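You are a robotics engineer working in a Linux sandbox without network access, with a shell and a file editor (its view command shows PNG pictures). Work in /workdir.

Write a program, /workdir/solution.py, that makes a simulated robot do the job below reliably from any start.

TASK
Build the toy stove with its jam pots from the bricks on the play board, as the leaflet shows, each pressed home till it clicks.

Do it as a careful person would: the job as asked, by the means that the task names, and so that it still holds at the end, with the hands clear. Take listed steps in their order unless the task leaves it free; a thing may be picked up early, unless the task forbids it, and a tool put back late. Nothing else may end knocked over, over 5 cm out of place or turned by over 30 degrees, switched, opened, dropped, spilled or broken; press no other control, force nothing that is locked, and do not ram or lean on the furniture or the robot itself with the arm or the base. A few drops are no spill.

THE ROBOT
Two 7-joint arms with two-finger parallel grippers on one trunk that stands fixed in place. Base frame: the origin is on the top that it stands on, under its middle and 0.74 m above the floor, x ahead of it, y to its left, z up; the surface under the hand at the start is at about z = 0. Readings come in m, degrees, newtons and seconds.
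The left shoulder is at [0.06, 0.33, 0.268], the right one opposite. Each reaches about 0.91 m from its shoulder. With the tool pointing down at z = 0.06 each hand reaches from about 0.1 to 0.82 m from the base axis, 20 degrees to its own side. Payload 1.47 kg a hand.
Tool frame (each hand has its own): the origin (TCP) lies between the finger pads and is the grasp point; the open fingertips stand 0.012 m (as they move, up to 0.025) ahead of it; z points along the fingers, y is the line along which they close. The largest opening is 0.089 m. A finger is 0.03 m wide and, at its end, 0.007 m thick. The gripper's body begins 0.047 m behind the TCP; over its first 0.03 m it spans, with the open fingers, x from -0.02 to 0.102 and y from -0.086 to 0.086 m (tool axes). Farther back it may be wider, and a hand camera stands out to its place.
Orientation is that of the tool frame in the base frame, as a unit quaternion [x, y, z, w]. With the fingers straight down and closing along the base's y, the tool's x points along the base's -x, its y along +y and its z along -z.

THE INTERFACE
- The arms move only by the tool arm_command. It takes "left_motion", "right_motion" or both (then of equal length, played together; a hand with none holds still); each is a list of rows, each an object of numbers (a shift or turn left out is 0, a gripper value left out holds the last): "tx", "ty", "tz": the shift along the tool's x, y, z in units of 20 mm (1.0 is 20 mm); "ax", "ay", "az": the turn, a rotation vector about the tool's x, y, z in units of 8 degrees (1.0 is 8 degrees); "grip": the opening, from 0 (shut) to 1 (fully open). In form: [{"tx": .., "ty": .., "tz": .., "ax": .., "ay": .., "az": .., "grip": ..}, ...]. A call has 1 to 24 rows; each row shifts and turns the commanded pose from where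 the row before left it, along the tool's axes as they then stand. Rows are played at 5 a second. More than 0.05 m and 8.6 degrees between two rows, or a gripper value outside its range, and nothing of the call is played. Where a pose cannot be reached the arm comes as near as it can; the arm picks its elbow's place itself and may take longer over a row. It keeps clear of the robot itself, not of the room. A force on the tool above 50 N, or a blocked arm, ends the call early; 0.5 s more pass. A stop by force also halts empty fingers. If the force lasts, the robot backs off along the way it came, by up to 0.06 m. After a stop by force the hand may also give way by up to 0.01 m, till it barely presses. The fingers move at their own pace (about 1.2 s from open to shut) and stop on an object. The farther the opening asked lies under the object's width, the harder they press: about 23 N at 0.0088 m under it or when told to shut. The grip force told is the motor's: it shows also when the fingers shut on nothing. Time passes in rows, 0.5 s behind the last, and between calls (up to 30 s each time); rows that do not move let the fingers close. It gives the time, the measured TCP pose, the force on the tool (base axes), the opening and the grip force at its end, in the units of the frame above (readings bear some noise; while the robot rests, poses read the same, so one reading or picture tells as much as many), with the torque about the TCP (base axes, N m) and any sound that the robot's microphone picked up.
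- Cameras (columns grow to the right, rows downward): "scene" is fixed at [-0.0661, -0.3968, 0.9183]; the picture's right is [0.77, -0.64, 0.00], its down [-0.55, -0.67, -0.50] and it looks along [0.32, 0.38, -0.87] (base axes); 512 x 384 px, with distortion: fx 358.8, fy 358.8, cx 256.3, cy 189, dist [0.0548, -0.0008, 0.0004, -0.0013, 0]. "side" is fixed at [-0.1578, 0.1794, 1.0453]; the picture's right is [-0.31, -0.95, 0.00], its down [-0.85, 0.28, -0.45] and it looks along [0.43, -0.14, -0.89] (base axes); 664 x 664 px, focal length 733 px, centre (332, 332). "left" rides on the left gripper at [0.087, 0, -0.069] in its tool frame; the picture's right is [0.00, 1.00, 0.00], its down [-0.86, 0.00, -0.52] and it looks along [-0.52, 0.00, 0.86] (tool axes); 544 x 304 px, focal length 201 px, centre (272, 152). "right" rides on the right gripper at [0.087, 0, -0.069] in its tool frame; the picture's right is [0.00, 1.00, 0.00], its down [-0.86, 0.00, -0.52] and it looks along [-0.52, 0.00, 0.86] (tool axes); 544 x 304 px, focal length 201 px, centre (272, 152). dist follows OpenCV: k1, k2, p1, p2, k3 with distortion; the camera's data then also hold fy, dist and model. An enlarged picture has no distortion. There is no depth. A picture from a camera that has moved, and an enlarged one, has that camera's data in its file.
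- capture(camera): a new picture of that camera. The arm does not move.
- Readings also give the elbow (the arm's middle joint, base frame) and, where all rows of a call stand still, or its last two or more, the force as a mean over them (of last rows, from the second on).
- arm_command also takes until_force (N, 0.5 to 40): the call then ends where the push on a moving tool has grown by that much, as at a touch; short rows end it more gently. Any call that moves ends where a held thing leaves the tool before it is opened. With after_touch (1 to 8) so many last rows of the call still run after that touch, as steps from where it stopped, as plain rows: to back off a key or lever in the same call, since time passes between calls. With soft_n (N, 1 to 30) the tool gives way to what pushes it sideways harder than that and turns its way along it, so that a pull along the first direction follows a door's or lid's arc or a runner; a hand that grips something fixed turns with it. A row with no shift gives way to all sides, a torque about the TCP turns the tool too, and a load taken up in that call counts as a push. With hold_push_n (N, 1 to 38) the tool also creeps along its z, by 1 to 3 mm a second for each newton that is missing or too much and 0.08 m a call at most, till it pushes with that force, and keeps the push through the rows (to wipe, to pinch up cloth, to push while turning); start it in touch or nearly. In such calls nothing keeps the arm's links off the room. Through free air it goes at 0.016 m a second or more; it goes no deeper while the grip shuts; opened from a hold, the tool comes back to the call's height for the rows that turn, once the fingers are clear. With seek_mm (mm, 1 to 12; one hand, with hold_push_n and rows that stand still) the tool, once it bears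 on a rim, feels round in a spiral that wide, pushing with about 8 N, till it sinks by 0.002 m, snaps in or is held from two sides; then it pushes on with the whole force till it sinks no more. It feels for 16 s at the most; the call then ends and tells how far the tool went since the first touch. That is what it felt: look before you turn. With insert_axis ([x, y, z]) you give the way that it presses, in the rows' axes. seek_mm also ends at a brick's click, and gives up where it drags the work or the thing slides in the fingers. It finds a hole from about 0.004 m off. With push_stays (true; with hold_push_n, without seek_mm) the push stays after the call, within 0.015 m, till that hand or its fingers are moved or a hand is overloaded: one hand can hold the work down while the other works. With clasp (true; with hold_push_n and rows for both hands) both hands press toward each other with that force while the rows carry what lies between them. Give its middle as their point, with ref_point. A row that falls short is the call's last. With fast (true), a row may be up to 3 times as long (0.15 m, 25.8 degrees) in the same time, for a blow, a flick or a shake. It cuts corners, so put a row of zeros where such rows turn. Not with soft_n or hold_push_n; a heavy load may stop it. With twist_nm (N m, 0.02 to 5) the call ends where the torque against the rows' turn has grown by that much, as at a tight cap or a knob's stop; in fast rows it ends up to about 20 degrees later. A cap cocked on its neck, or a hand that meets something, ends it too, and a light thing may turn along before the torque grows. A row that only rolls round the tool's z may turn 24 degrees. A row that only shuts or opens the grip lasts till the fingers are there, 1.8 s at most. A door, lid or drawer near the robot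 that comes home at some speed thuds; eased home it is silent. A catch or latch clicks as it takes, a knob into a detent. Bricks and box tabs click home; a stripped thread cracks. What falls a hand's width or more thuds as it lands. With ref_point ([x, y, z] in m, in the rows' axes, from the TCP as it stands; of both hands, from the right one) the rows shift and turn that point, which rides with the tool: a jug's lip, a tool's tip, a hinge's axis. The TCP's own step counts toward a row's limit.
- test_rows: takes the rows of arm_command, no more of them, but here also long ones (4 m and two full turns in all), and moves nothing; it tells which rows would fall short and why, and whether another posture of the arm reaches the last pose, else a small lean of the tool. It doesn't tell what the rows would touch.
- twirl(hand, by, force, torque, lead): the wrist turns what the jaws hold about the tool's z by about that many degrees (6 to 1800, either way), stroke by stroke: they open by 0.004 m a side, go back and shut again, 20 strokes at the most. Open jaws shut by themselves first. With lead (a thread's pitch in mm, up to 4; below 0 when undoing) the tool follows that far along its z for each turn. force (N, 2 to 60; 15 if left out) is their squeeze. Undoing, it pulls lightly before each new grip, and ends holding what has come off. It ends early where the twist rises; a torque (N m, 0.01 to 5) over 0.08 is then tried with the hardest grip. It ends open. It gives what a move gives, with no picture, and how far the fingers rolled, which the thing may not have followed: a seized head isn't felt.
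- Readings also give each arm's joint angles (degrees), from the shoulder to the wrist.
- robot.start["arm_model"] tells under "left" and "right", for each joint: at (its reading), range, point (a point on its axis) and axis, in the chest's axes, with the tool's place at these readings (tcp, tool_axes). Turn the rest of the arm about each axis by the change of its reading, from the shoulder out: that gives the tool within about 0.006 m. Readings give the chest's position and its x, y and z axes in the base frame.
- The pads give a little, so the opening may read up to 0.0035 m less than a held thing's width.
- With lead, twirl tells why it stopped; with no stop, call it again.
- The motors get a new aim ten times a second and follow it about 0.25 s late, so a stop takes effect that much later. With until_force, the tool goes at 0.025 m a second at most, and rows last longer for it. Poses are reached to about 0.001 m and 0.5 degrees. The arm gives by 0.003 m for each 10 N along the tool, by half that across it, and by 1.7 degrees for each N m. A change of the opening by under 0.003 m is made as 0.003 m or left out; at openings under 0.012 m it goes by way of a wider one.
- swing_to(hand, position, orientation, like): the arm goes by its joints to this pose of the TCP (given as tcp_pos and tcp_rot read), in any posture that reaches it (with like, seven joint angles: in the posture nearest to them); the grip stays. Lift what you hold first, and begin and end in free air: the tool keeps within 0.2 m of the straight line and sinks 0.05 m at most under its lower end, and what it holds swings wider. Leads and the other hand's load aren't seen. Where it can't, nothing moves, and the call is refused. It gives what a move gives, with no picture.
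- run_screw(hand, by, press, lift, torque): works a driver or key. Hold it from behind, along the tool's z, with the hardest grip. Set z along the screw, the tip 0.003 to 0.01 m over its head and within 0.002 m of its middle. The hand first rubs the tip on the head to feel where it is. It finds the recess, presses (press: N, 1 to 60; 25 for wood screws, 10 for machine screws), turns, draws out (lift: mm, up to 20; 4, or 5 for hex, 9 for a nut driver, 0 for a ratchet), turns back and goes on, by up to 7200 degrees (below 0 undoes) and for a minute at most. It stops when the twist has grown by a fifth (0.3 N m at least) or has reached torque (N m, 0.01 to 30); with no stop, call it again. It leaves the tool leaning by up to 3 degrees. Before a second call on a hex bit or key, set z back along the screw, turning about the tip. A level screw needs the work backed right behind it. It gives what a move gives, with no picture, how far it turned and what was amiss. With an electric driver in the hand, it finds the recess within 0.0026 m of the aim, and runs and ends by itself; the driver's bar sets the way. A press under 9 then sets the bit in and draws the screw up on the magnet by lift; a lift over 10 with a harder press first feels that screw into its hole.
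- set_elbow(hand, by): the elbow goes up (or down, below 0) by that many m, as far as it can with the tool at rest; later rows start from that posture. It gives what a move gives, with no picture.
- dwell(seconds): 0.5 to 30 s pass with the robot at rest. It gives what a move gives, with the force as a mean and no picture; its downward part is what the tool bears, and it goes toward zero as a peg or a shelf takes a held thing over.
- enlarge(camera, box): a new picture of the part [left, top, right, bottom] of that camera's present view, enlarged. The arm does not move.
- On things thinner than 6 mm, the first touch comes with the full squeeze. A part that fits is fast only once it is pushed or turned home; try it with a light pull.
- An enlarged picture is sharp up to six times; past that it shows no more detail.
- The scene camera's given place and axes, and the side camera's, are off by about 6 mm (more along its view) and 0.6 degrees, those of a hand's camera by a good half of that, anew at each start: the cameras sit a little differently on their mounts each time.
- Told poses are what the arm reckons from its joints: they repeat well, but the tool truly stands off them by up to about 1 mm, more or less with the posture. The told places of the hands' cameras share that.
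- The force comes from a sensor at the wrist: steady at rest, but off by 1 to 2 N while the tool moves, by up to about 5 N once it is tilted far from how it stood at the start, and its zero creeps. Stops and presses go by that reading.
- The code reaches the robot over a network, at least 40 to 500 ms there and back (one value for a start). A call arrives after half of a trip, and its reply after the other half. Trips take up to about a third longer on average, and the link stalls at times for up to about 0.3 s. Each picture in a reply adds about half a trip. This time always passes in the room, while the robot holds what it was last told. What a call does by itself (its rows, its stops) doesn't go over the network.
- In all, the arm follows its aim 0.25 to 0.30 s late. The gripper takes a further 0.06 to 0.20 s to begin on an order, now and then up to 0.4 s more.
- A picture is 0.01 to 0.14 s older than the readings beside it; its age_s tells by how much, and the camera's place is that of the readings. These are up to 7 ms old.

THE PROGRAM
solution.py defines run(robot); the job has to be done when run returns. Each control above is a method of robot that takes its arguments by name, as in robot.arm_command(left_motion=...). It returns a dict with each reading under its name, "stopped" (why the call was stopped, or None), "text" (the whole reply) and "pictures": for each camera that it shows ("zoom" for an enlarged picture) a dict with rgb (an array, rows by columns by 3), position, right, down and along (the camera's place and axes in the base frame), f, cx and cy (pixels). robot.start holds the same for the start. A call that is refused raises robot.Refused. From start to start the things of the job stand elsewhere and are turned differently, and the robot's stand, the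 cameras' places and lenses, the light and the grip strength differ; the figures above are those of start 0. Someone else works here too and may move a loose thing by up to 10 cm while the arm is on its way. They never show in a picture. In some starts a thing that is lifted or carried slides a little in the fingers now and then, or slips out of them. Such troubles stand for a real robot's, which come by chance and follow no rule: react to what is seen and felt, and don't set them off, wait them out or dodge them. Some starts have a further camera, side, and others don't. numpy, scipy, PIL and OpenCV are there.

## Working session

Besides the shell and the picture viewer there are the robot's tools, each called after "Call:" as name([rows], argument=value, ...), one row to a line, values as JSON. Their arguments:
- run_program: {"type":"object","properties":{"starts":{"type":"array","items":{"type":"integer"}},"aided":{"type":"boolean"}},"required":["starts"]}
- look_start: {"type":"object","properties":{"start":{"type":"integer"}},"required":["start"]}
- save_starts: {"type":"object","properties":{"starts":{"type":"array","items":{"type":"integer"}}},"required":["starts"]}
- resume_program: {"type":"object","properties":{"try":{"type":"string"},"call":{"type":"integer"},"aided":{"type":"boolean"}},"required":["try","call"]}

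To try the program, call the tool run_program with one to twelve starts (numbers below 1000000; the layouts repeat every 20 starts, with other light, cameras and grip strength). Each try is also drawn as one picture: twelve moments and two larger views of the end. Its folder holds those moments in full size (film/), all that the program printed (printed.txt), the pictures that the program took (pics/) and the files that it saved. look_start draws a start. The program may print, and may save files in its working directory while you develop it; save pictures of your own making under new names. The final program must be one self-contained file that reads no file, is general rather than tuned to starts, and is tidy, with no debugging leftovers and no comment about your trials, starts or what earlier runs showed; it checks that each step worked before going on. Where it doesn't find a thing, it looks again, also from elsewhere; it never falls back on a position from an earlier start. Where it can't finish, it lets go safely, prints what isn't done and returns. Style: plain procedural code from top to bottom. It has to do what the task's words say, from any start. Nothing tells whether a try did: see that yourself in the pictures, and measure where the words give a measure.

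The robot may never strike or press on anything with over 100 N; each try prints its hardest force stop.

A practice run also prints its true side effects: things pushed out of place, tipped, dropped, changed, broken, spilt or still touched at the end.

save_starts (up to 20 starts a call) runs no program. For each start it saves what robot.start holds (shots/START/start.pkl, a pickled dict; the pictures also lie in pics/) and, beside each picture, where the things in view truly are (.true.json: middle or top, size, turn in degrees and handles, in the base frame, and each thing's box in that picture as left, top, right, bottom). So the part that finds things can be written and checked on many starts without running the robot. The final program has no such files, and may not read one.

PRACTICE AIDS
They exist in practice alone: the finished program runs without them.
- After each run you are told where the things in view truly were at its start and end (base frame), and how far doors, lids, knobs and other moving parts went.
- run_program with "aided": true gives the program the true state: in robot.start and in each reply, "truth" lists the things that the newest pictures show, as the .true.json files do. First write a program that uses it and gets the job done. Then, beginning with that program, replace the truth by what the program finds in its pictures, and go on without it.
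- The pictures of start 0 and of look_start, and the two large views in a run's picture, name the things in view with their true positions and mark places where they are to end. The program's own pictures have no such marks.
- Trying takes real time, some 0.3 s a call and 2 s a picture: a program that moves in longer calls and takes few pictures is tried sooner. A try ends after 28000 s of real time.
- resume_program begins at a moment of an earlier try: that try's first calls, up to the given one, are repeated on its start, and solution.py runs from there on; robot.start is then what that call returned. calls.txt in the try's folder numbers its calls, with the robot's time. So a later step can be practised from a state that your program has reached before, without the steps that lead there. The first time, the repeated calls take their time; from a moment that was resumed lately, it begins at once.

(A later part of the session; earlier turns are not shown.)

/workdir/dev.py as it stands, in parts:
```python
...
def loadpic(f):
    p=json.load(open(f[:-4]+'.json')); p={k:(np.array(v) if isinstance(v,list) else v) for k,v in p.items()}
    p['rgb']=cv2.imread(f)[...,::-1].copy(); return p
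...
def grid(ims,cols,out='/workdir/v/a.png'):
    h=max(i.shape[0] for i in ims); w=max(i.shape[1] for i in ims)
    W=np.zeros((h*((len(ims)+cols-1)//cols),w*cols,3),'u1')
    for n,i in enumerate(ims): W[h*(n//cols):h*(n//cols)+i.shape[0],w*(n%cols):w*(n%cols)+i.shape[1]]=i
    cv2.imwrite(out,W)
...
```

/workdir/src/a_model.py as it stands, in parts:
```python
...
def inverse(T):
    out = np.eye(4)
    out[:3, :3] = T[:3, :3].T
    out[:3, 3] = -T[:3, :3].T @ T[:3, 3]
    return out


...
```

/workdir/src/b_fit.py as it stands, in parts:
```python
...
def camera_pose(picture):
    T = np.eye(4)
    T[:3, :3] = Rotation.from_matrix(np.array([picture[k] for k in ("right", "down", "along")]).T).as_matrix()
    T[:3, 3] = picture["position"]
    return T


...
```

View /workdir/v/leaf.png

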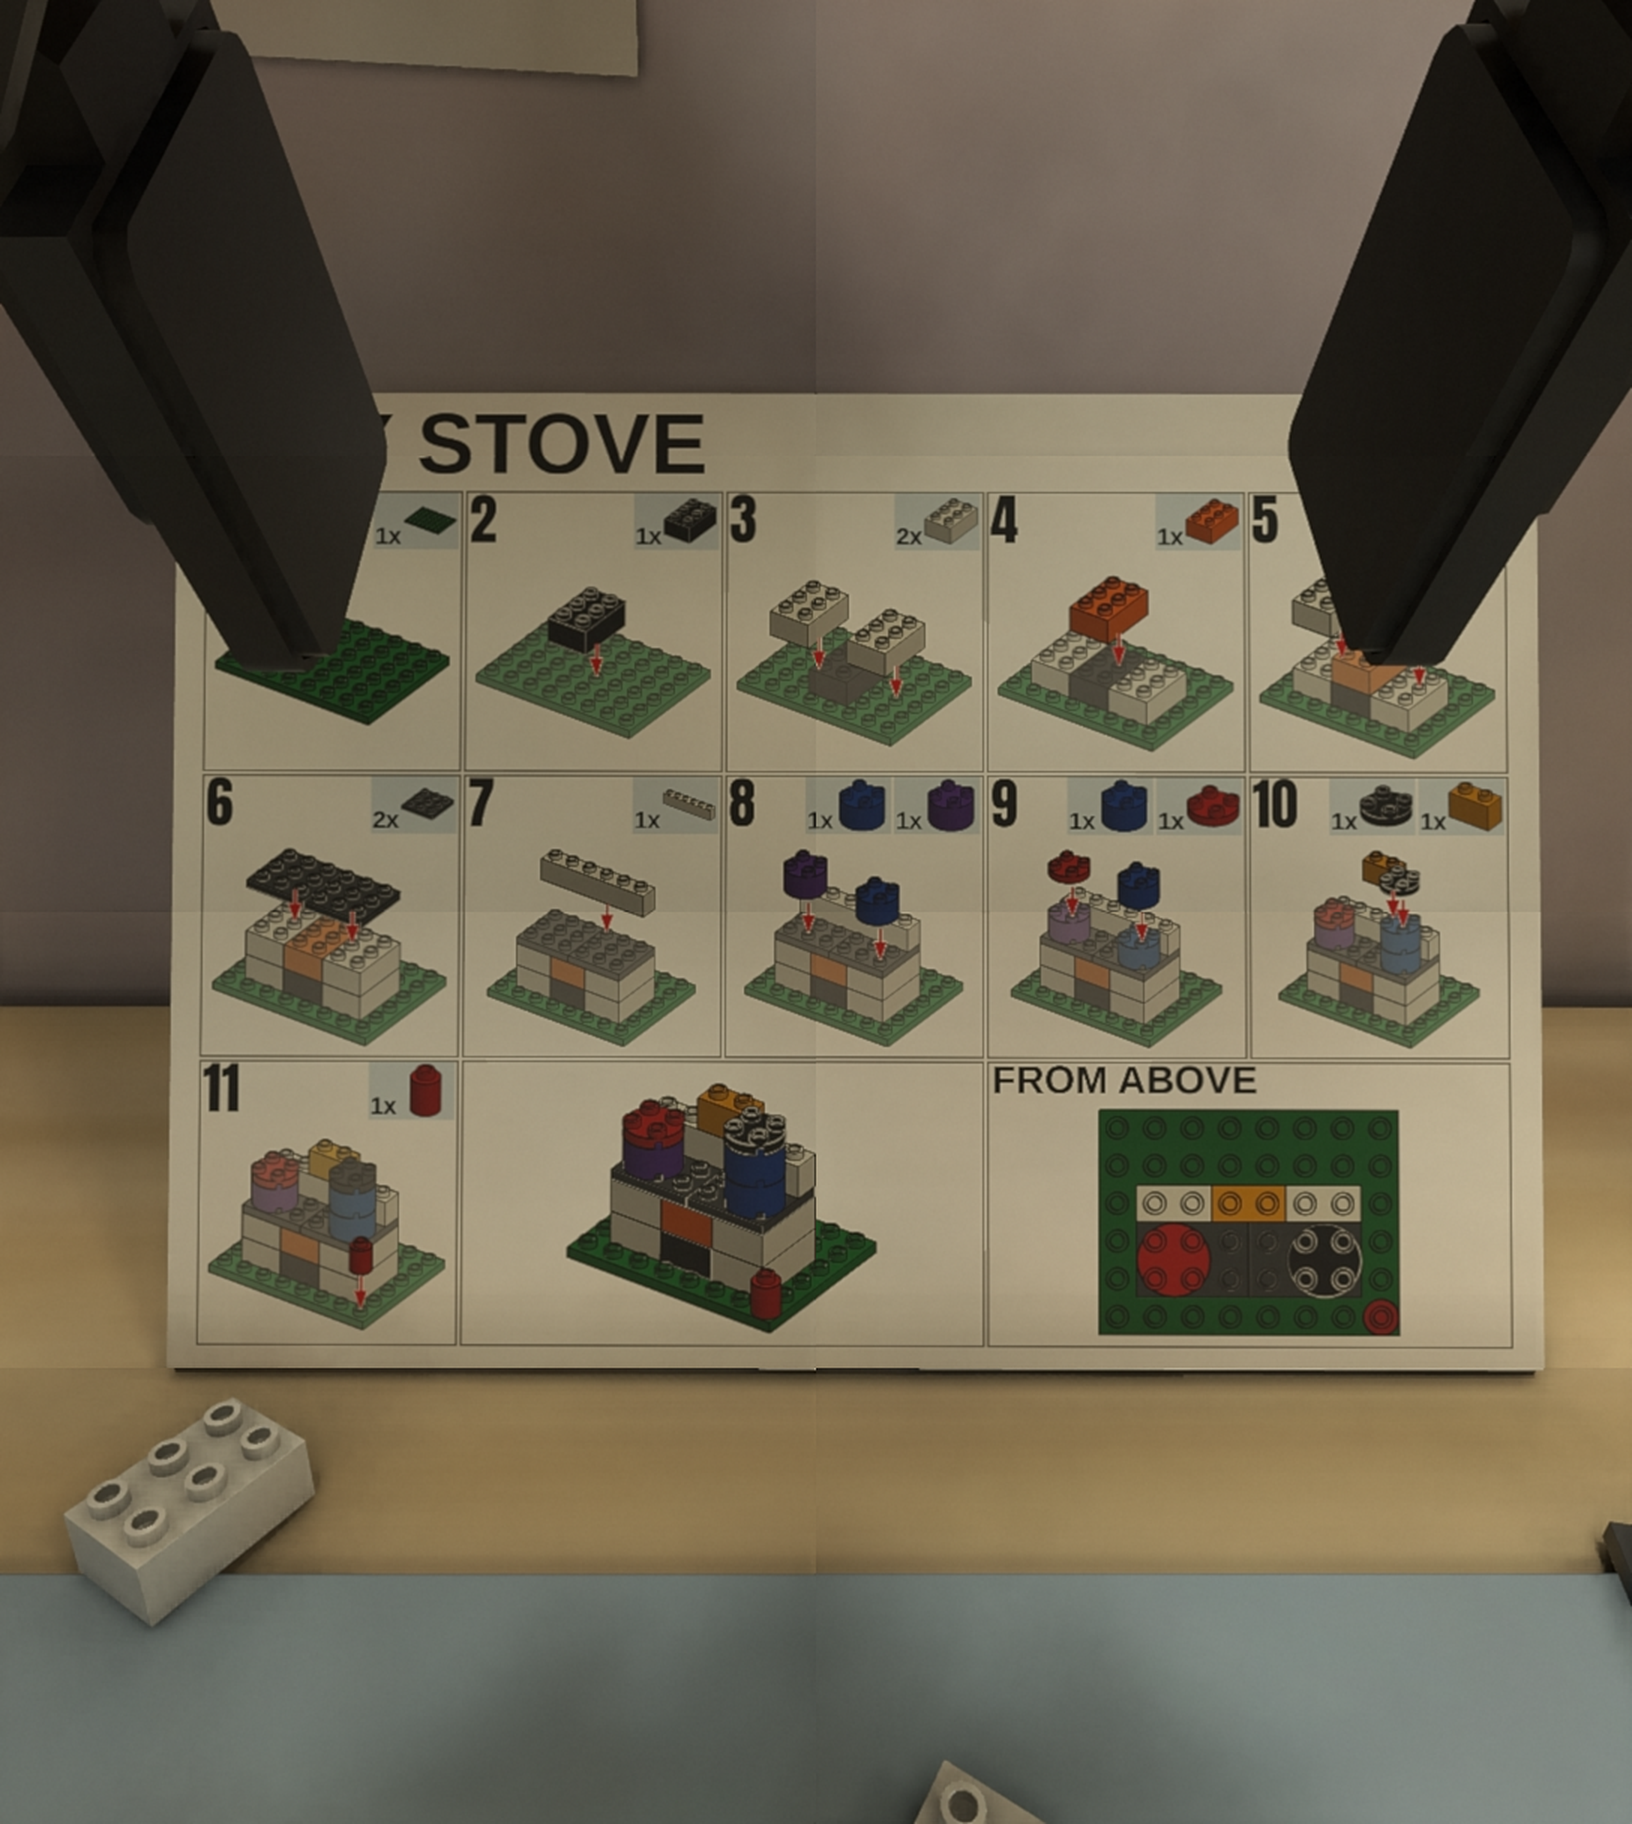

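View /workdir/start0/pics/000_side.png

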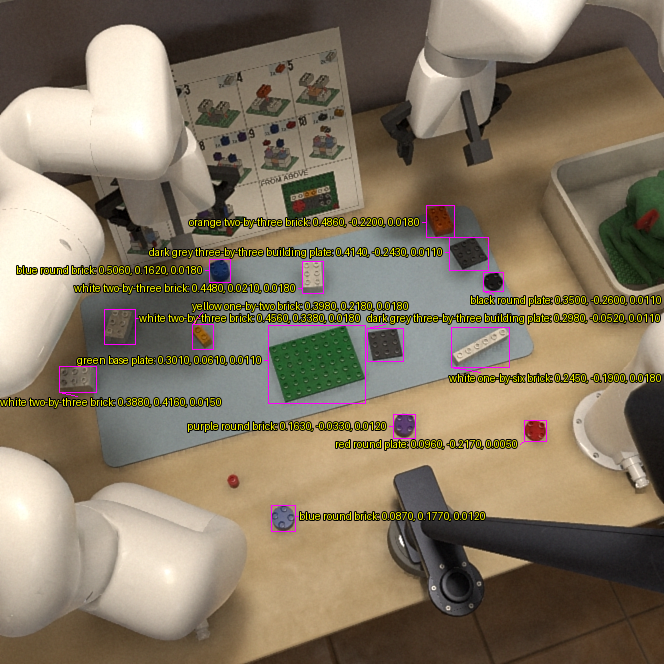

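```bash
cd /workdir && cat exp/e3.py && cat exp/e4.py && python3 -c "
import json,pickle
t=json.load(open('shots/0/pics/000_side.true.json')) if __import__('os').path.exists('shots/0/pics/000_side.true.json') else None
print(str(t)[:1500])
s=pickle.load(open('shots/0/start.pkl','rb'))
print(s.keys()); print(s['arm_model'])
"; ls shots/0 shots/0/pics; ls runs/*/ | head -60
```

```text
def TT(h):
    p,R=pose_(h); T=np.eye(4); T[:3,:3]=R.as_matrix(); T[:3,3]=p; return T
def gotoT(h,T,**kw):
    go(h,T[:3,3],Rot.from_matrix(T[:3,:3]),**kw)
def fingers(T,w):
    return [(T@pose((0,s*(w/2+0.006),tip(w)-0.04)),np.array([0.016,0.007,0.041]),False) for s in (-1,1)]
def run(robot):
    S['robot']=robot; S['r']=robot.start
    X=pose(np.array([-1.864,1.362,-0.182])*1e-3,np.radians([-0.372,-0.181,0.22]))
    h='left'
    go('right',[0.3,-0.4,0.25],D,tag=None)
    b=truth('black two-by-three brick')[0]; pl=truth('green base plate')[0]
    c=np.array(b['centre']); psi=(b['yaw']-90+20)%180-20
    R=down(psi)
    go(h,[c[0],c[1],0.09],R,grip=0.75,tag=None)
    zt=b['foot_top_z'][0]+0.007+tip(0.048)
    go(h,[c[0],c[1],zt],R,step=0.02,tag=None)
    cmd(h,[{'grip':0.0}],'close')
    H=inverse(TT(h))@pose((c[0],c[1],0.006))@spin('z',b['yaw'])
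    go(h,[c[0],c[1],0.1],R,tag=None)
    P=pose((pl['centre'][0],pl['centre'][1],0.006))@spin('z',pl['yaw'])
    seat=pose((0,-0.008,FLAT))@spin('z',90)
    if abs(wrap(heading((P@seat@inverse(H))[:3,0])+90))>90: seat=seat@spin('z',180)
    gotoT(h,pose((0,0,0.06))@P@seat@inverse(H),tag=None)
    gotoT(h,pose((0,0,0.008))@P@seat@inverse(H)); dwell(h)
    def measure():
        nonlocal H,P
        T=TT(h)
        v1=make_view(zoom(h,(T@H)[:3,3]+(0,0,0.015),3.5)['pictures']['zoom'],X)
        v2=make_view(zoom(h,P[:3,3],1.7)['pictures']['zoom'],X)
        parts=[('2x3 brick',np.eye(4))]; bl=fingers(T,0.0476)
        B=T@H
        s,B=slide_search(v1,visible_edges(parts,B,v1['T'][:3,3],bl,0.001),B,0.003)
        B,q=refine([v1],parts,B,bl)
        H=inverse(T)@B
        bl=bl+solids_of('2x3 brick',B); parts=[('base plate',np.eye(4))]
        s2,P=slide_search(v2,visible_edges(parts,P,v2['T'][:3,3],bl,0.002),P,0.005)
        P,q2=refine([v2],parts,P,bl)
        print('H',fmt(H),q,'P',fmt(P),q2,'rel',fmt(inverse(P@seat)@B))
    measure()
    def rel(): return fmt(inverse(P@seat)@TT(h)@H)
    for i in range(5):
        gotoT(h,pose((0,0,0.007))@P@seat@inverse(H),tag=None); print('servo',rel())
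    for k in ('tx','ty'):
      for sg in (1,-1):
        for i in range(5):
            cmd(h,[{k:0.01*sg}],None); print(k,sg,rel(),S['r']['left_joint angles'])
    for i in range(2):
        gotoT(h,pose((0,0,0.007))@P@seat@inverse(H),tag=None); print('servo',rel())
    measure()
    for off in ((0,0),(0.6,0),(1.2,0),(0,0.6),(0,1.2),(-0.6,0),(-1.2,0),(0,-0.6),(0,-1.2),(0,0)):
        for i in range(2): gotoT(h,P@seat@pose((off[0]*1e-3,off[1]*1e-3,0.006))@inverse(H),tag=None)
        print(off,'before',rel())
        cmd(h,[{'tz':0.04}]*8,None,until_force=3); print('   touch',rel(),S['r']['left_contact_force'],S['r']['stopped'] is not None, 'click' in S['r']['text'])
        if off==(0,0) and S['r']['t']>0 and S.get('second'): break
        S['second']=True
        cmd(h,[{'tz':-0.15}],None)
    for i in range(14):
        cmd(h,[{'tz':0.05},{},{}],'press'); print('      ',rel())
        if 'click' in S['r']['text']: break
    measure()
def longrows(h,targets):
    p,R=pose_(h); rows=[]
    for p1,R1 in targets:
        p1=np.array(p1,float)
        d=R.inv().apply(p1-p)/0.02; a=(R.inv()*R1).as_rotvec(degrees=True)/8
        rows.append(dict(zip(('tx','ty','tz','ax','ay','az'),map(float,[*d,*a])))); p,R=p1,R1
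    return rows
def run(robot):
    S['robot']=robot; S['r']=robot.start
    t0=time.time(); h='left'
    y=truth('green base plate')[0]['centre'][1]
    go('right',[0.3,-0.35,0.22],D,tag=None)
    go(h,[0.35,0.33,0.2],down(90),tag=None); go(h,[0.35,0.33,0.15],down(180),tag='go')
    S['r']=robot.set_elbow(hand=h,by=0.2); show(h,'elbow')
    sh=np.array([0.06,0.33,0])
    for az in ((0,) if y<0.1 else (100,)):
      for tilt in (0,15,30,45):
        for rel in (25,90,180,270,335):
            e=np.array([np.cos(np.radians(az)),np.sin(np.radians(az)),0])
            R=Rot.from_rotvec(np.cross([0,0,1],e)*tilt,degrees=True)*down(az+rel)
            e2=np.array([np.cos(np.radians(az/2)),np.sin(np.radians(az/2)),0])
            tg=[(sh+0.3*e2+(0,0,0.12),down(az/2+(180+rel)/2)),(sh+0.28*e+(0,0,0.04),R)]+[(sh+(0.26-0.01*i)*e+(0,0,0.04),R) for i in range(21)]
            r=robot.test_rows(left_motion=longrows(h,tg))
            m=re.search(r'row (\d+)',r['text'])
            print(az,tilt,rel,'rmin %.2f'%(0.26-0.01*(int(m.group(1))-4)) if m else None,re.sub(r'(, \d+)+','..',r['text'])[23:230])
    print(time.time()-t0,time.time()%10000,t0%10000)
import re
{'time_s': 0.0, 'things': [{'name': 'green base plate', 'centre': [0.301, 0.061, 0.011], 'size': [0.128, 0.096, 0.011], 'yaw': -90.0, 'tilt': 0, 'foot_top_z': [0.006, 0.017], 'box': [268, 325, 365, 403]}, {'name': 'black two-by-three brick', 'centre': [0.248, 0.491, 0.012], 'size': [0.048, 0.032, 0.023], 'yaw': -169.0, 'tilt': 0, 'foot_top_z': [0.0, 0.023]}, {'name': 'white two-by-three brick', 'centre': [0.448, 0.021, 0.018], 'size': [0.048, 0.032, 0.023], 'yaw': -14.0, 'tilt': 0, 'foot_top_z': [0.006, 0.029], 'box': [302, 261, 323, 293]}, {'name': 'white two-by-three brick', 'centre': [0.456, 0.338, 0.018], 'size': [0.048, 0.032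, 0.023], 'yaw': 153.0, 'tilt': 0, 'foot_top_z': [0.006, 0.029], 'box': [104, 309, 135, 344]}, {'name': 'orange two-by-three brick', 'centre': [0.486, -0.22, 0.018], 'size': [0.048, 0.032, 0.023], 'yaw': -1.0, 'tilt': 0, 'foot_top_z': [0.006, 0.029], 'box': [426, 205, 454, 237]}, {'name': 'white two-by-three brick', 'centre': [0.121, 0.428, 0.012], 'size': [0.048, 0.032, 0.023], 'yaw': 123.0, 'tilt': 0, 'foot_top_z': [0.0, 0.023]}, {'name': 'white two-by-three brick', 'centre': [0.388, 0.416, 0.015], 'size': [0.048, 0.032, 0.023], 'yaw': 74.0, 'tilt': 8, 'foot_top_z': [0.0, 0.031], 'box': [59, 366, 96, 392]}, {'name': 'dark grey three-by-three building plate', 'centre': [0.414, -0.243, 0.011], 'size': [0.048, 0.048, 0.011], 'yaw': 6.0, 'tilt': 0, 'foot_top_z': [0.006, 0.017], 'box': [449, 237, 488, 270]}, {'name': 'dark grey three-by-three building p
dict_keys(['stopped', 'text', 't', 'left_tcp_pos', 'left_tcp_rot', 'left_contact_force', 'left_torque', 'left_gripper_width', 'left_grasp_force', 'left_joint angles', 'left_elbow', 'right_tcp_pos', 'right_tcp_rot', 'right_contact_force', 'right_torque', 'right_gripper_width', 'right_grasp_force', 'right_joint angles', 'right_elbow', 'chest position', 'chest axes', 'pictures', 'arm_model'])
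{'left': {'at': [38.27, -19.62, -15.8, 126.81, -5.52, 72.21, -154.96], 'range': [[-175.0, 175.0], [-116.0, 118.0], [-175.0, 175.0], [-3.0, 181.0], [-175.0, 175.0], [-95.0, 178.0], [-175.0, 175.0]], 'point': [[0.06, 0.33, 0.0], [0.06, 0.33, 0.0], [-0.0172, 0.3909, 0.276], [0.029, 0.3727, 0.293], [0.349, 0.2314, 0.2617], [0.349, 0.2314, 0.2617], [0.4178, 0.1993, 0.1647]], 'axis': [[0.0, 0.0, -1.0], [0.6194, 0.7851, 0.0], [0.2636, -0.208, -0.9419], [0.3946, 0.9143, -0.0914], [-0.8627, 0.4029, 0.3057], [0.4232, 0.906, 0.0001], [0.0002, -0.0002, 1.0]], 'slides': [False, False, False, False, False, False, False], 'tcp': [0.4178, 0.1993, 0.0149], 'tool_axes': [[-1.0, 0.0001, 0.0002], [0.0001, 1.0, 0.0002], [-0.0002, 0.0002, -1.0]]}, 'right': {'at': [82.96, -21.86, -50.26, 120.03, -17.25, 75.03, -140.59], 'range': [[-175.0, 175.0], [-116.0, 118.0], [-175.0, 175.0], [-3.0, 181.0], [-175.0, 175.0], [-95.0, 178.0], [-175.0, 175.0]], 'point': [[0.06, -0.33, 0.0], [0.06, -0.33, 0.0], [0.0466, -0.4383, 0.272], [0.0905, -0.4123, 0.2845], [0.3755, -0.2079, 0.2675], [0.3755, -0.2079, 0.2675], [0.4343, -0.1597, 0.1705]], 'axis': [[0.0, 0.0, 1.0], [-0.9925, 0.1226, 0.0], [-0.0456, -0.3695, 0.9281], [-0.547, 0.7866, 0.2863], [0.7465, 0.6132, -0.2584], [-0.6347, 0.7727, -0.0001], [0.0001, -0.0001, -1.0]], 'slides': [False, False, False, False, False, False, False], 'tcp': [0.4343, -0.1597, 0.0207], 'tool_axes': [[-1.0, 0.0002, -0.0001], [0.0002, 1.0, -0.0001], [0.0001, -0.0001, -1.0]]}}
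shots/0:
pics
start.pkl

shots/0/pics:
000_left.json
000_left.png
000_left.true.json
000_right.json
000_right.png
000_right.true.json
000_scene.json
000_scene.png
000_scene.true.json
000_side.json
000_side.png
000_side.true.json
runs/002_start2/:
calls.txt
film
film.png
pics
printed.txt
solution.py

runs/003_start2/:
calls.txt
film
film.png
pics
printed.txt
solution.py

runs/004_start1/:
calls.txt
film
film.png
pics
printed.txt
solution.py

runs/005_start1/:
calls.txt
film
film.png
pics
printed.txt
solution.py

runs/006_start1/:
calls.txt
film
film.png
pics
printed.txt
solution.py

runs/007_start2/:
calls.txt
film
film.png
pics
printed.txt
solution.py

runs/007_start7/:
calls.txt
film
film.png
pics
printed.txt
solution.py
```

```bash
cd /workdir && cat > /tmp/c.py <<'E'
from dev import *
import pickle
for s in range(20):
    st=pickle.load(open(f'shots/{s}/start.pkl','rb'))
    out=[]
    for h in ('left','right'):
        p=st['pictures'][h]
        T=np.eye(4);T[:3,:3]=Rotation.from_quat(st[h+'_tcp_rot']).as_matrix();T[:3,3]=st[h+'_tcp_pos']
        M=inverse(T)@camera_pose(p)
        out.append('%s f%.0f %s %s j7 %.0f j3 %.0f'%(np.round(M[:3,3]*1000,1),p['f'],'dist' in p,np.round(T[:2,3],2),st[h+'_joint angles'][6],st[h+'_joint angles'][2]))
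    tr=json.load(open(f'shots/{s}/pics/000_scene.true.json'))['things']
    print(s,tr[0]['centre'][:2],out)
print({k:v for k,v in p.items() if k!='rgb'})
print(st['arm_model']['left']['point'][0],st['chest position'],st['chest axes'])
E
PYTHONPATH=. python3 /tmp/c.py; cut -c1-230 runs/006_start1/printed.txt | tail -62; cat runs/006_start1/pics/$(ls runs/006_start1/pics | grep zoom.json | head -1)
```

```text
tx 1 [-0.41  0.47  6.85] rv [-0.19  0.01 -0.21] [38.2, -2.5, 14.4, 154.7, 1.1, 27.7, -36.7]
tx 1 [-0.41  0.57  6.85] rv [-0.19  0.01 -0.21] [38.2, -2.5, 14.4, 154.7, 1.1, 27.7, -36.7]
tx 1 [-0.41  0.47  6.85] rv [-0.19  0.01 -0.21] [38.2, -2.5, 14.4, 154.7, 1.1, 27.7, -36.7]
tx 1 [-0.41  0.47  6.85] rv [-0.19  0.01 -0.21] [38.2, -2.5, 14.4, 154.7, 1.1, 27.7, -36.7]
tx 1 [-0.68  1.58  6.96] rv [-0.19  0.01 -0.21] [38.2, -2.3, 14.4, 154.5, 1.0, 27.7, -36.6]
tx -1 [-0.68  1.48  6.96] rv [-0.19  0.01 -0.21] [38.2, -2.4, 14.4, 154.5, 1.0, 27.7, -36.6]
tx -1 [-0.68  1.48  6.96] rv [-0.19  0.01 -0.21] [38.2, -2.4, 14.4, 154.5, 1.0, 27.7, -36.6]
tx -1 [-0.42  0.37  6.85] rv [-0.19  0.01 -0.21] [38.2, -2.5, 14.4, 154.7, 1.1, 27.7, -36.7]
tx -1 [-0.32  0.37  6.75] rv [-0.19  0.01 -0.21] [38.2, -2.5, 14.4, 154.7, 1.0, 27.7, -36.7]
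tx -1 [-0.42  0.37  6.75] rv [-0.19  0.01 -0.21] [38.2, -2.5, 14.4, 154.7, 1.0, 27.7, -36.7]
ty 1 [-0.42  0.37  6.75] rv [-0.19  0.01 -0.21] [38.2, -2.5, 14.4, 154.7, 1.0, 27.7, -36.7]
ty 1 [-0.42  0.37  6.75] rv [-0.19  0.01 -0.21] [38.2, -2.5, 14.4, 154.7, 1.0, 27.7, -36.7]
ty 1 [-0.32  0.37  6.75] rv [-0.19  0.01 -0.21] [38.2, -2.5, 14.4, 154.7, 1.0, 27.7, -36.7]
ty 1 [-0.32  0.37  6.75] rv [-0.19  0.01 -0.21] [38.2, -2.5, 14.4, 154.7, 1.0, 27.7, -36.7]
ty 1 [0.7  0.74 6.76] rv [-0.19  0.01 -0.21] [38.3, -2.5, 14.5, 154.8, 1.1, 27.6, -36.6]
ty -1 [0.69 0.64 6.76] rv [-0.19  0.01 -0.21] [38.2, -2.5, 14.5, 154.8, 1.1, 27.6, -36.6]
ty -1 [0.69 0.64 6.76] rv [-0.19  0.01 -0.21] [38.2, -2.5, 14.5, 154.8, 1.1, 27.6, -36.6]
ty -1 [-0.41  0.47  6.55] rv [-0.19  0.01 -0.21] [38.2, -2.5, 14.4, 154.7, 1.0, 27.6, -36.7]
ty -1 [-0.31  0.47  6.55] rv [-0.19  0.01 -0.21] [38.2, -2.5, 14.4, 154.7, 1.0, 27.6, -36.7]
ty -1 [-0.31  0.47  6.55] rv [-0.19  0.01 -0.21] [38.2, -2.5, 14.4, 154.7, 1.0, 27.6, -36.7]
servo [ 0.26 -0.35  7.65] rv [-0.19  0.01 -0.21]
servo [-0.16  0.07  6.25] rv [0.22 0.08 0.44]
H [-1.16 -0.02 29.87] rv [179.53   0.13  90.13] 0.8453678228562417 P [278.2   59.43   6.02] rv [  0.08   0.13 -88.35] 0.7615618499586031 rel [-0.21  0.02  6.31] rv [0.07 0.02 0.48]
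(0, 0) before [-0.16 -0.02  6.21] rv [-0.01  0.11 -0.  ]
   touch [-0.01  0.07  3.31] rv [ 0.14 -0.38 -0.01] [0.0, -0.1, -0.6] True False
(0.6, 0) before [ 0.4  -0.81  5.82] rv [-0.34 -0.05 -0.16]
   touch [ 0.25 -0.64  3.32] rv [-0.42 -0.13 -0.09] [0.5, 0.2, -0.1] True False
(1.2, 0) before [0.99 0.09 5.71] rv [0.07 0.02 0.48]
   touch [ 1.19 -0.21  3.31] rv [0.07 0.02 0.48] [0.4, 0.0, 0.0] True False
(0, 0.6) before [0.19 0.51 5.91] rv [ 0.07  0.03 -0.09]
   touch [0.1  0.62 3.31] rv [ 0.07  0.03 -0.09] [0.0, -0.1, 0.1] True False
(0, 1.2) before [-0.41  1.48  6.02] rv [-0.01  0.11  0.32]
   touch [-0.16  1.63  2.31] rv [0.07 0.02 0.48] [0.0, -0.1, -0.1] True False
(-0.6, 0) before [-0.57 -0.31  5.81] rv [-0.01  0.11 -0.16]
   touch [-0.82 -0.05  2.21] rv [ 0.07  0.03 -0.16] [0.2, 0.1, -0.2] True False
(-1.2, 0) before [-0.62  0.03  5.91] rv [ 0.07  0.03 -0.16]
   touch [-0.62 -0.06  2.31] rv [ 0.07  0.03 -0.16] [0.2, 0.2, 0.0] True False
(0, -0.6) before [0.8  0.12 5.81] rv [ 0.31 -0.39  0.32]
   touch [1.2  0.12 2.31] rv [ 0.31 -0.39  0.32] [0.0, -0.1, -0.3] True False
(0, -1.2) before [ 0.15 -0.99  5.71] rv [ 0.07  0.03 -0.16]
   touch [ 0.26 -0.89  2.31] rv [ 0.07  0.03 -0.09] [0.3, -0.1, 0.0] True False
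(0, 0) before [-0.17 -0.14  5.91] rv [ 0.15  0.11 -0.16]
   touch [ 0.54 -0.05  2.21] rv [ 0.15  0.11 -0.16] [-0.2, 0.0, 0.0] True False
press 91.6 None [0.2695, 0.0583, 0.0445] [0.717, -0.697, 0.004, 0.001] F [-0.8, 1.0, 2.5] T [0.0, 0.07, -0.01] w 0.0476 27.8 [37.8, -2.0, 14.8, 155.4, 1.2, 26.0, -36.9] []
       [ 0.58 -0.09  2.21] rv [ 0.07  0.03 -0.16]
press 92.9 None [0.2695, 0.0582, 0.0445] [0.717, -0.697, 0.004, 0.001] F [-1.6, 1.8, 5.4] T [0.05, 0.07, 0.02] w 0.0476 27.4 [37.8, -2.0, 14.8, 155.4, 1.2, 26.0, -36.8] []
       [0.58 0.01 2.21] rv [ 0.07  0.03 -0.16]
press 94.2 None [0.2696, 0.0582, 0.0444] [0.717, -0.697, 0.004, 0.001] F [-2.2, 2.8, 7.8] T [0.07, 0.07, 0.0] w 0.0476 27.9 [37.8, -1.9, 14.8, 155.4, 1.2, 26.0, -36.8] []
       [0.48 0.01 2.11] rv [ 0.07  0.03 -0.16]
press 95.5 None [0.2696, 0.0581, 0.0442] [0.717, -0.697, 0.004, 0.001] F [-3.0, 3.7, 10.2] T [0.09, 0.09, -0.02] w 0.0476 27.0 [37.8, -1.8, 14.8, 155.3, 1.1, 26.0, -36.8] []
       [0.48 0.11 1.91] rv [ 0.07  0.03 -0.16]
press 96.8 None [0.2697, 0.058, 0.044] [0.718, -0.696, 0.003, 0.0] F [-3.8, 4.4, 13.1] T [0.15, 0.12, 0.02] w 0.0476 27.6 [37.8, -1.8, 14.8, 155.3, 1.1, 26.0, -36.7] []
       [0.39 0.13 1.71] rv [-0.09  0.03 -0.  ]
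press 98.2 None [0.2698, 0.0579, 0.044] [0.718, -0.696, 0.003, 0.0] F [-3.5, 4.3, 12.9] T [0.13, 0.08, -0.01] w 0.0476 27.3 [37.8, -1.8, 14.8, 155.3, 1.1, 26.0, -36.7] []
       [0.29 0.23 1.71] rv [-0.09  0.03 -0.  ]
press 99.5 None [0.2697, 0.0578, 0.0429] [0.718, -0.696, 0.002, 0.0] F [-4.2, 4.3, 13.5] T [0.16, 0.09, 0.04] w 0.0476 27.6 [37.7, -1.4, 14.8, 155.1, 0.7, 26.0, -36.4] []
       [0.44 0.29 0.62] rv [-0.18 -0.05 -0.  ]
press 100.8 None [0.2697, 0.0576, 0.0415] [0.717, -0.697, 0.002, 0.0] F [-4.0, 4.3, 12.7] T [0.13, 0.1, 0.04] w 0.0476 27.5 [37.7, -1.1, 14.8, 155.1, 0.6, 25.7, -36.3] []
       [ 0.44  0.49 -0.78] rv [-0.18 -0.05 -0.17]
press 102.1 None [0.2698, 0.0575, 0.0411] [0.717, -0.697, 0.002, 0.0] F [-4.5, 5.1, 14.9] T [0.12, 0.16, 0.05] w 0.0476 27.3 [37.7, -1.0, 14.8, 155.1, 0.6, 25.6, -36.4] ['heard: click']
       [ 0.35  0.6  -1.18] rv [-0.18 -0.05 -0.17]
H [-1.11  0.01 28.67] rv [179.56   0.14  90.05] 0.8362311430254383 P [277.77  58.63   6.07] rv [  0.06   0.15 -88.36] 0.7432458099474447 rel [-0.08 -0.14 -0.04] rv [-0.12 -0.04 -0.07]
{"position": [0.2732, -0.0284, 0.1202], "right": [-0.9994, -0.0333, -0.0023], "down": [-0.0298, 0.8571, 0.5142], "along": [-0.0151, 0.5139, -0.8577], "f": 703.4, "cx": 266.7, "cy": -38.4, "age_s": 0.072}Traceback (most recent call last):
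  File "/tmp/c.py", line 1, in <module>
    from dev import *
  File "/workdir/dev.py", line 1, in <module>
    import json,glob,numpy as np,cv2,time,sys,re
ModuleNotFoundError: No module named 'cv2'
```

```bash
cd /workdir && echo $PYTHONPATH && cp /tmp/c.py t1.py && python3 t1.py
```

```text
0 [0.301, 0.061] ['[ 87.3   0.1 -69.3] f201 False [0.42 0.2 ] j7 -155 j3 -16', '[ 86.4   0.  -69.1] f201 False [ 0.43 -0.16] j7 -141 j3 -50']
1 [0.278, 0.059] ['[ 86.6   0.4 -69.1] f201 False [0.42 0.19] j7 -155 j3 -16', '[ 86.6  -0.3 -69.2] f201 False [ 0.37 -0.12] j7 -139 j3 -22']
2 [0.278, 0.059] ['[ 86.8  -0.3 -69.1] f201 False [0.36 0.29] j7 -152 j3 -28', '[ 87.    0.2 -69.1] f201 False [ 0.45 -0.12] j7 -151 j3 -8']
3 [0.278, 0.159] ['[ 86.9  -0.4 -69.4] f201 False [0.38 0.52] j7 140 j3 25', '[ 86.5   0.4 -69.2] f201 False [0.46 0.06] j7 -135 j3 5']
4 [0.278, 0.059] ['[ 87.2  -0.  -69.5] f201 False [0.35 0.17] j7 -138 j3 -25', '[ 86.5   0.4 -69. ] f201 False [ 0.43 -0.16] j7 -141 j3 -52']
5 [0.278, 0.009] ['[ 86.3  -0.2 -69.4] f201 False [0.37 0.13] j7 -138 j3 -23', '[ 86.9  -0.2 -69.2] f201 False [ 0.33 -0.21] j7 -138 j3 -25']
6 [0.278, 0.159] ['[ 86.3   0.  -69.6] f201 False [0.42 0.48] j7 156 j3 5', '[ 87.1  -0.1 -69. ] f201 False [0.39 0.02] j7 -134 j3 4']
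7 [0.278, 0.259] ['[ 87.2   0.  -69.4] f201 False [0.07 0.73] j7 92 j3 -2', '[ 86.3   0.1 -68.9] f201 False [0.46 0.06] j7 -135 j3 5']
8 [0.278, 0.009] ['[ 86.4  -0.1 -69.3] f201 False [0.35 0.18] j7 -138 j3 -25', '[ 87.1  -0.4 -69. ] f201 False [ 0.37 -0.13] j7 -138 j3 -23']
9 [0.281, -0.06] ['[ 86.7  -0.1 -69.2] f201 False [0.45 0.1 ] j7 -149 j3 3', '[ 86.6  -0.5 -69.1] f201 False [ 0.48 -0.31] j7 -155 j3 -66']
10 [0.286, -0.084] ['[ 86.3  -0.3 -69.3] f201 False [0.46 0.04] j7 -143 j3 14', '[ 87.1  -0.1 -69.1] f201 False [ 0.42 -0.41] j7 151 j3 40']
11 [0.228, 0.209] ['[ 86.8   0.2 -69.5] f201 False [0.36 0.52] j7 145 j3 6', '[ 86.5   0.3 -69. ] f201 False [0.32 0.  ] j7 -129 j3 5']
12 [0.278, 0.059] ['[ 86.3  -0.3 -69.1] f201 False [0.45 0.29] j7 -150 j3 -55', '[ 86.9   0.1 -69.6] f201 False [ 0.38 -0.11] j7 -139 j3 -20']
13 [0.278, 0.259] ['[ 86.5  -0.9 -69.4] f201 False [0.07 0.73] j7 91 j3 -1', '[ 87.3   0.5 -68.7] f201 False [0.46 0.02] j7 -137 j3 12']
14 [0.228, 0.109] ['[ 86.5   0.  -69.6] f201 False [0.26 0.68] j7 123 j3 -17', '[ 87.1  -0.3 -69.2] f201 False [ 0.46 -0.08] j7 -148 j3 6']
15 [0.278, 0.159] ['[ 86.6   0.3 -69.2] f201 False [0.38 0.45] j7 153 j3 13', '[ 86.9  -0.2 -69.1] f201 False [0.39 0.04] j7 -132 j3 4']
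16 [0.278, 0.059] ['[ 86.4   0.3 -69.5] f201 False [0.38 0.27] j7 -134 j3 -44', '[ 86.2  -0.1 -69. ] f201 False [ 0.38 -0.08] j7 -141 j3 -6']
17 [0.278, 0.059] ['[ 86.5   0.3 -69.3] f201 False [0.44 0.14] j7 -152 j3 -13', '[ 86.7  -0.3 -68.9] f201 False [ 0.44 -0.15] j7 -141 j3 -51']
18 [0.278, -0.141] ['[ 86.8   0.1 -69.5] f201 False [0.46 0.02] j7 -141 j3 12', '[ 84.3   0.1 -65.6] f201 False [ 0.47 -0.44] j7 156 j3 43']
19 [0.278, -0.091] ['[ 86.7  -0.3 -69.3] f201 False [0.46 0.04] j7 -143 j3 13', '[ 87.1   0.  -69.2] f201 False [ 0.41 -0.34] j7 155 j3 44']
{'position': array([ 0.3228, -0.3422,  0.3349]), 'right': array([ 0.0029,  1.    , -0.0003]), 'down': array([ 0.8562, -0.0024,  0.5166]), 'along': array([ 0.5166, -0.0018, -0.8562]), 'f': 200.9, 'cx': 272.0, 'cy': 152.0, 'age_s': 0.02}
[0.06, 0.33, 0.0] [0.0002, 0.0001, 0.2679] [[1.0, -0.0004, 0.0], [0.0004, 1.0, 0.0], [0.0, 0.0, 1.0]]
```

```bash
cd /workdir && cat > t1.py <<'E'
from dev import *
ims=[cv2.imread(f'shots/{s}/pics/000_{h}.png') for s,h in [(0,'left'),(1,'right'),(3,'right'),(4,'left'),(5,'left'),(6,'right'),(8,'left'),(9,'left'),(10,'right'),(11,'right'),(12,'left'),(13,'left'),(14,'right'),(16,'right'),(18,'left')]]
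grid(ims,3)
E
python3 t1.py
```

```text
(no output)
```

View /workdir/v/a.png

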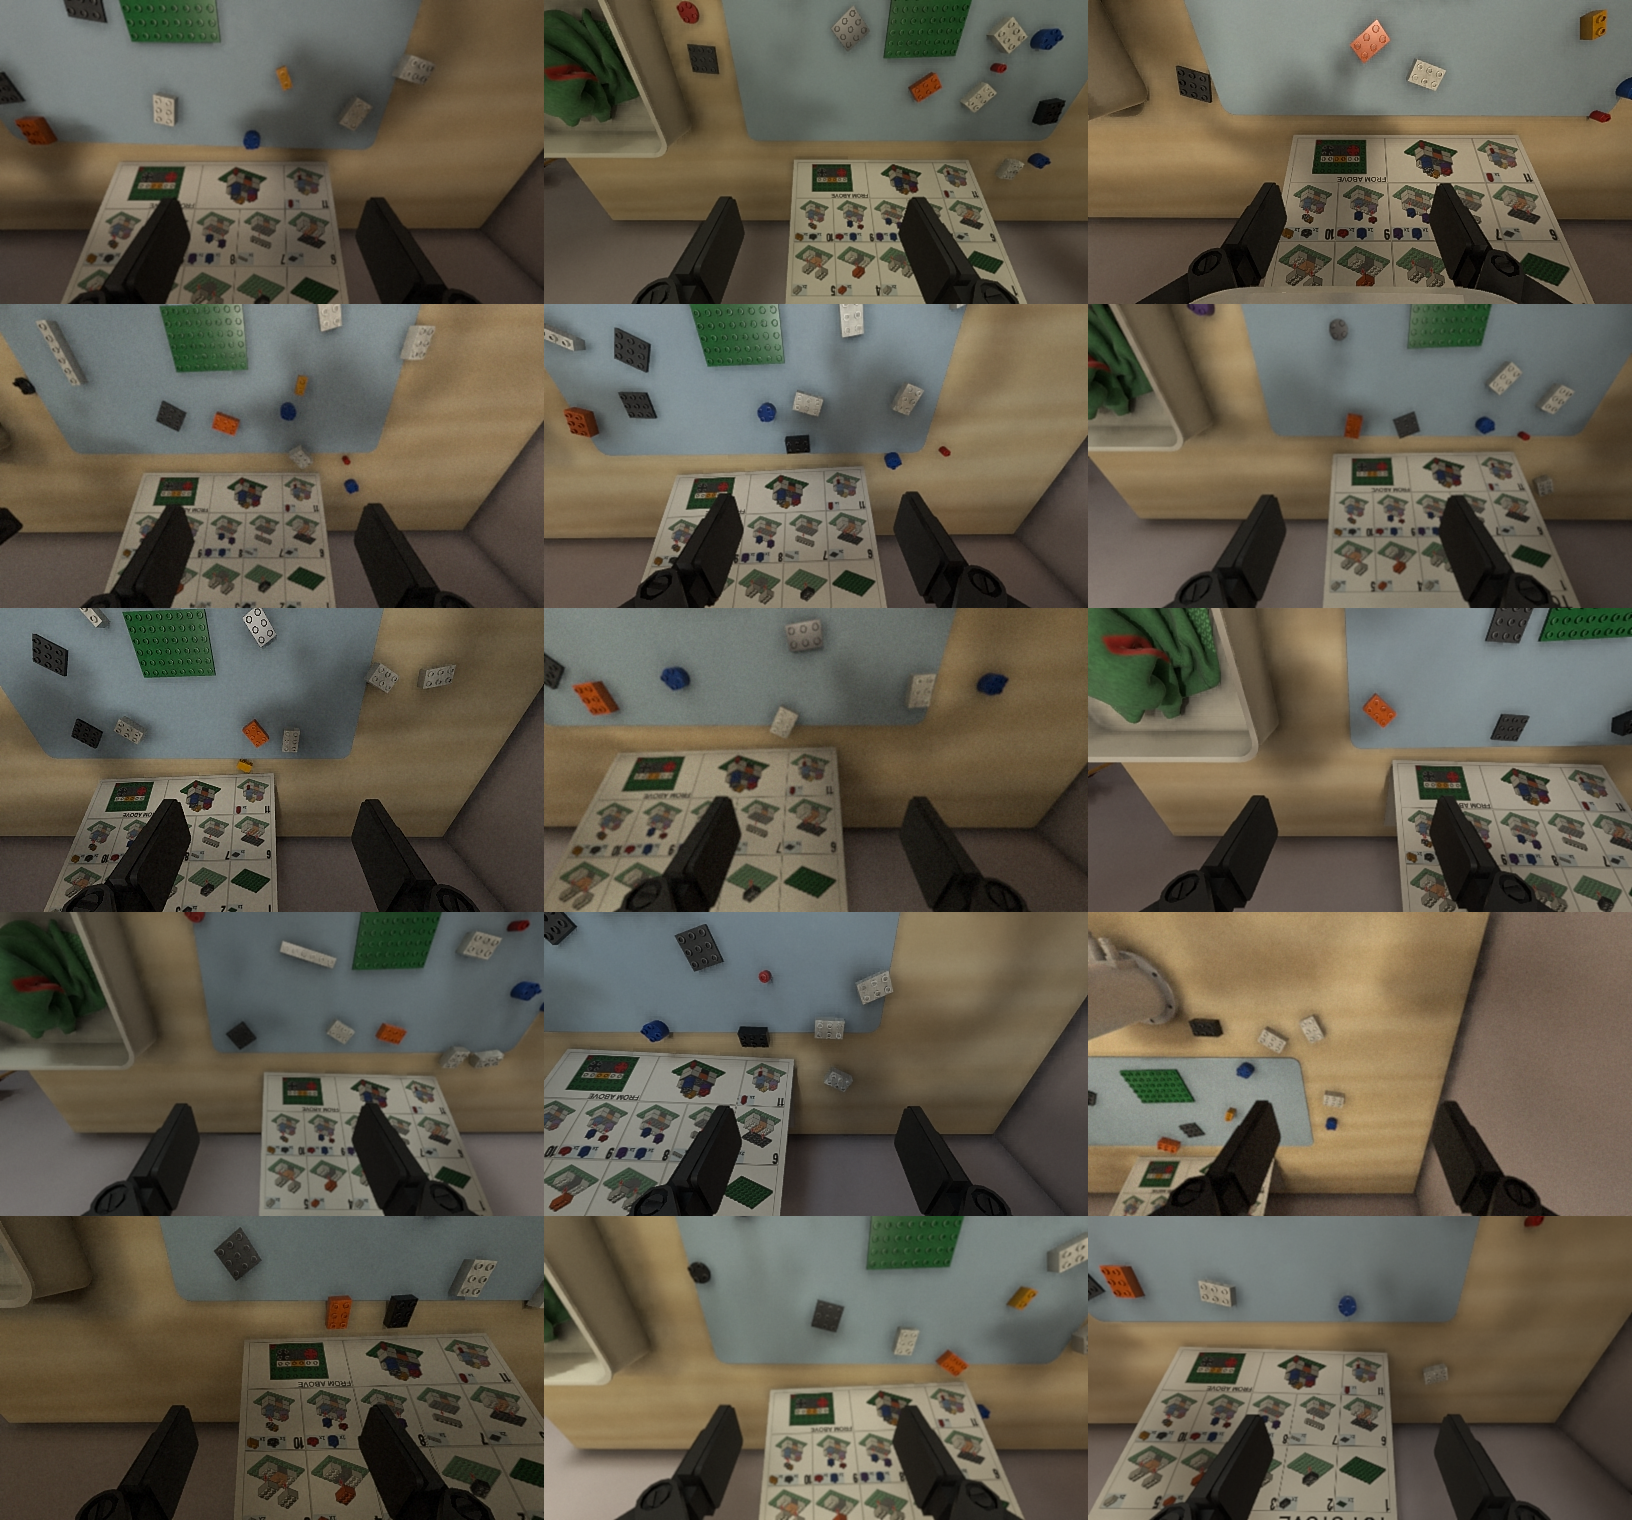

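```bash
cd /workdir && cat > t1.py <<'E'
from dev import *
ims=[]
for s,h in [(1,'right'),(3,'right'),(10,'right'),(13,'left'),(14,'right'),(9,'left')]:
    p=loadpic(f'shots/{s}/pics/000_{h}.png'); L=np.log(cv2.GaussianBlur(p['rgb'].astype('f4'),(0,0),1.0)+4)
    a=L[...,0]-L[...,2]; b=L[...,1]-(L[...,0]+L[...,2])/2
    ims+=[p['rgb'][...,::-1],cv2.applyColorMap(np.clip((a+0.4)/1.3*255,0,255).astype('u1'),cv2.COLORMAP_TURBO),cv2.applyColorMap(np.clip((b+0.1)/0.3*255,0,255).astype('u1'),cv2.COLORMAP_TURBO)]
grid(ims,3)
E
python3 t1.py
```

```text
(no output)
```

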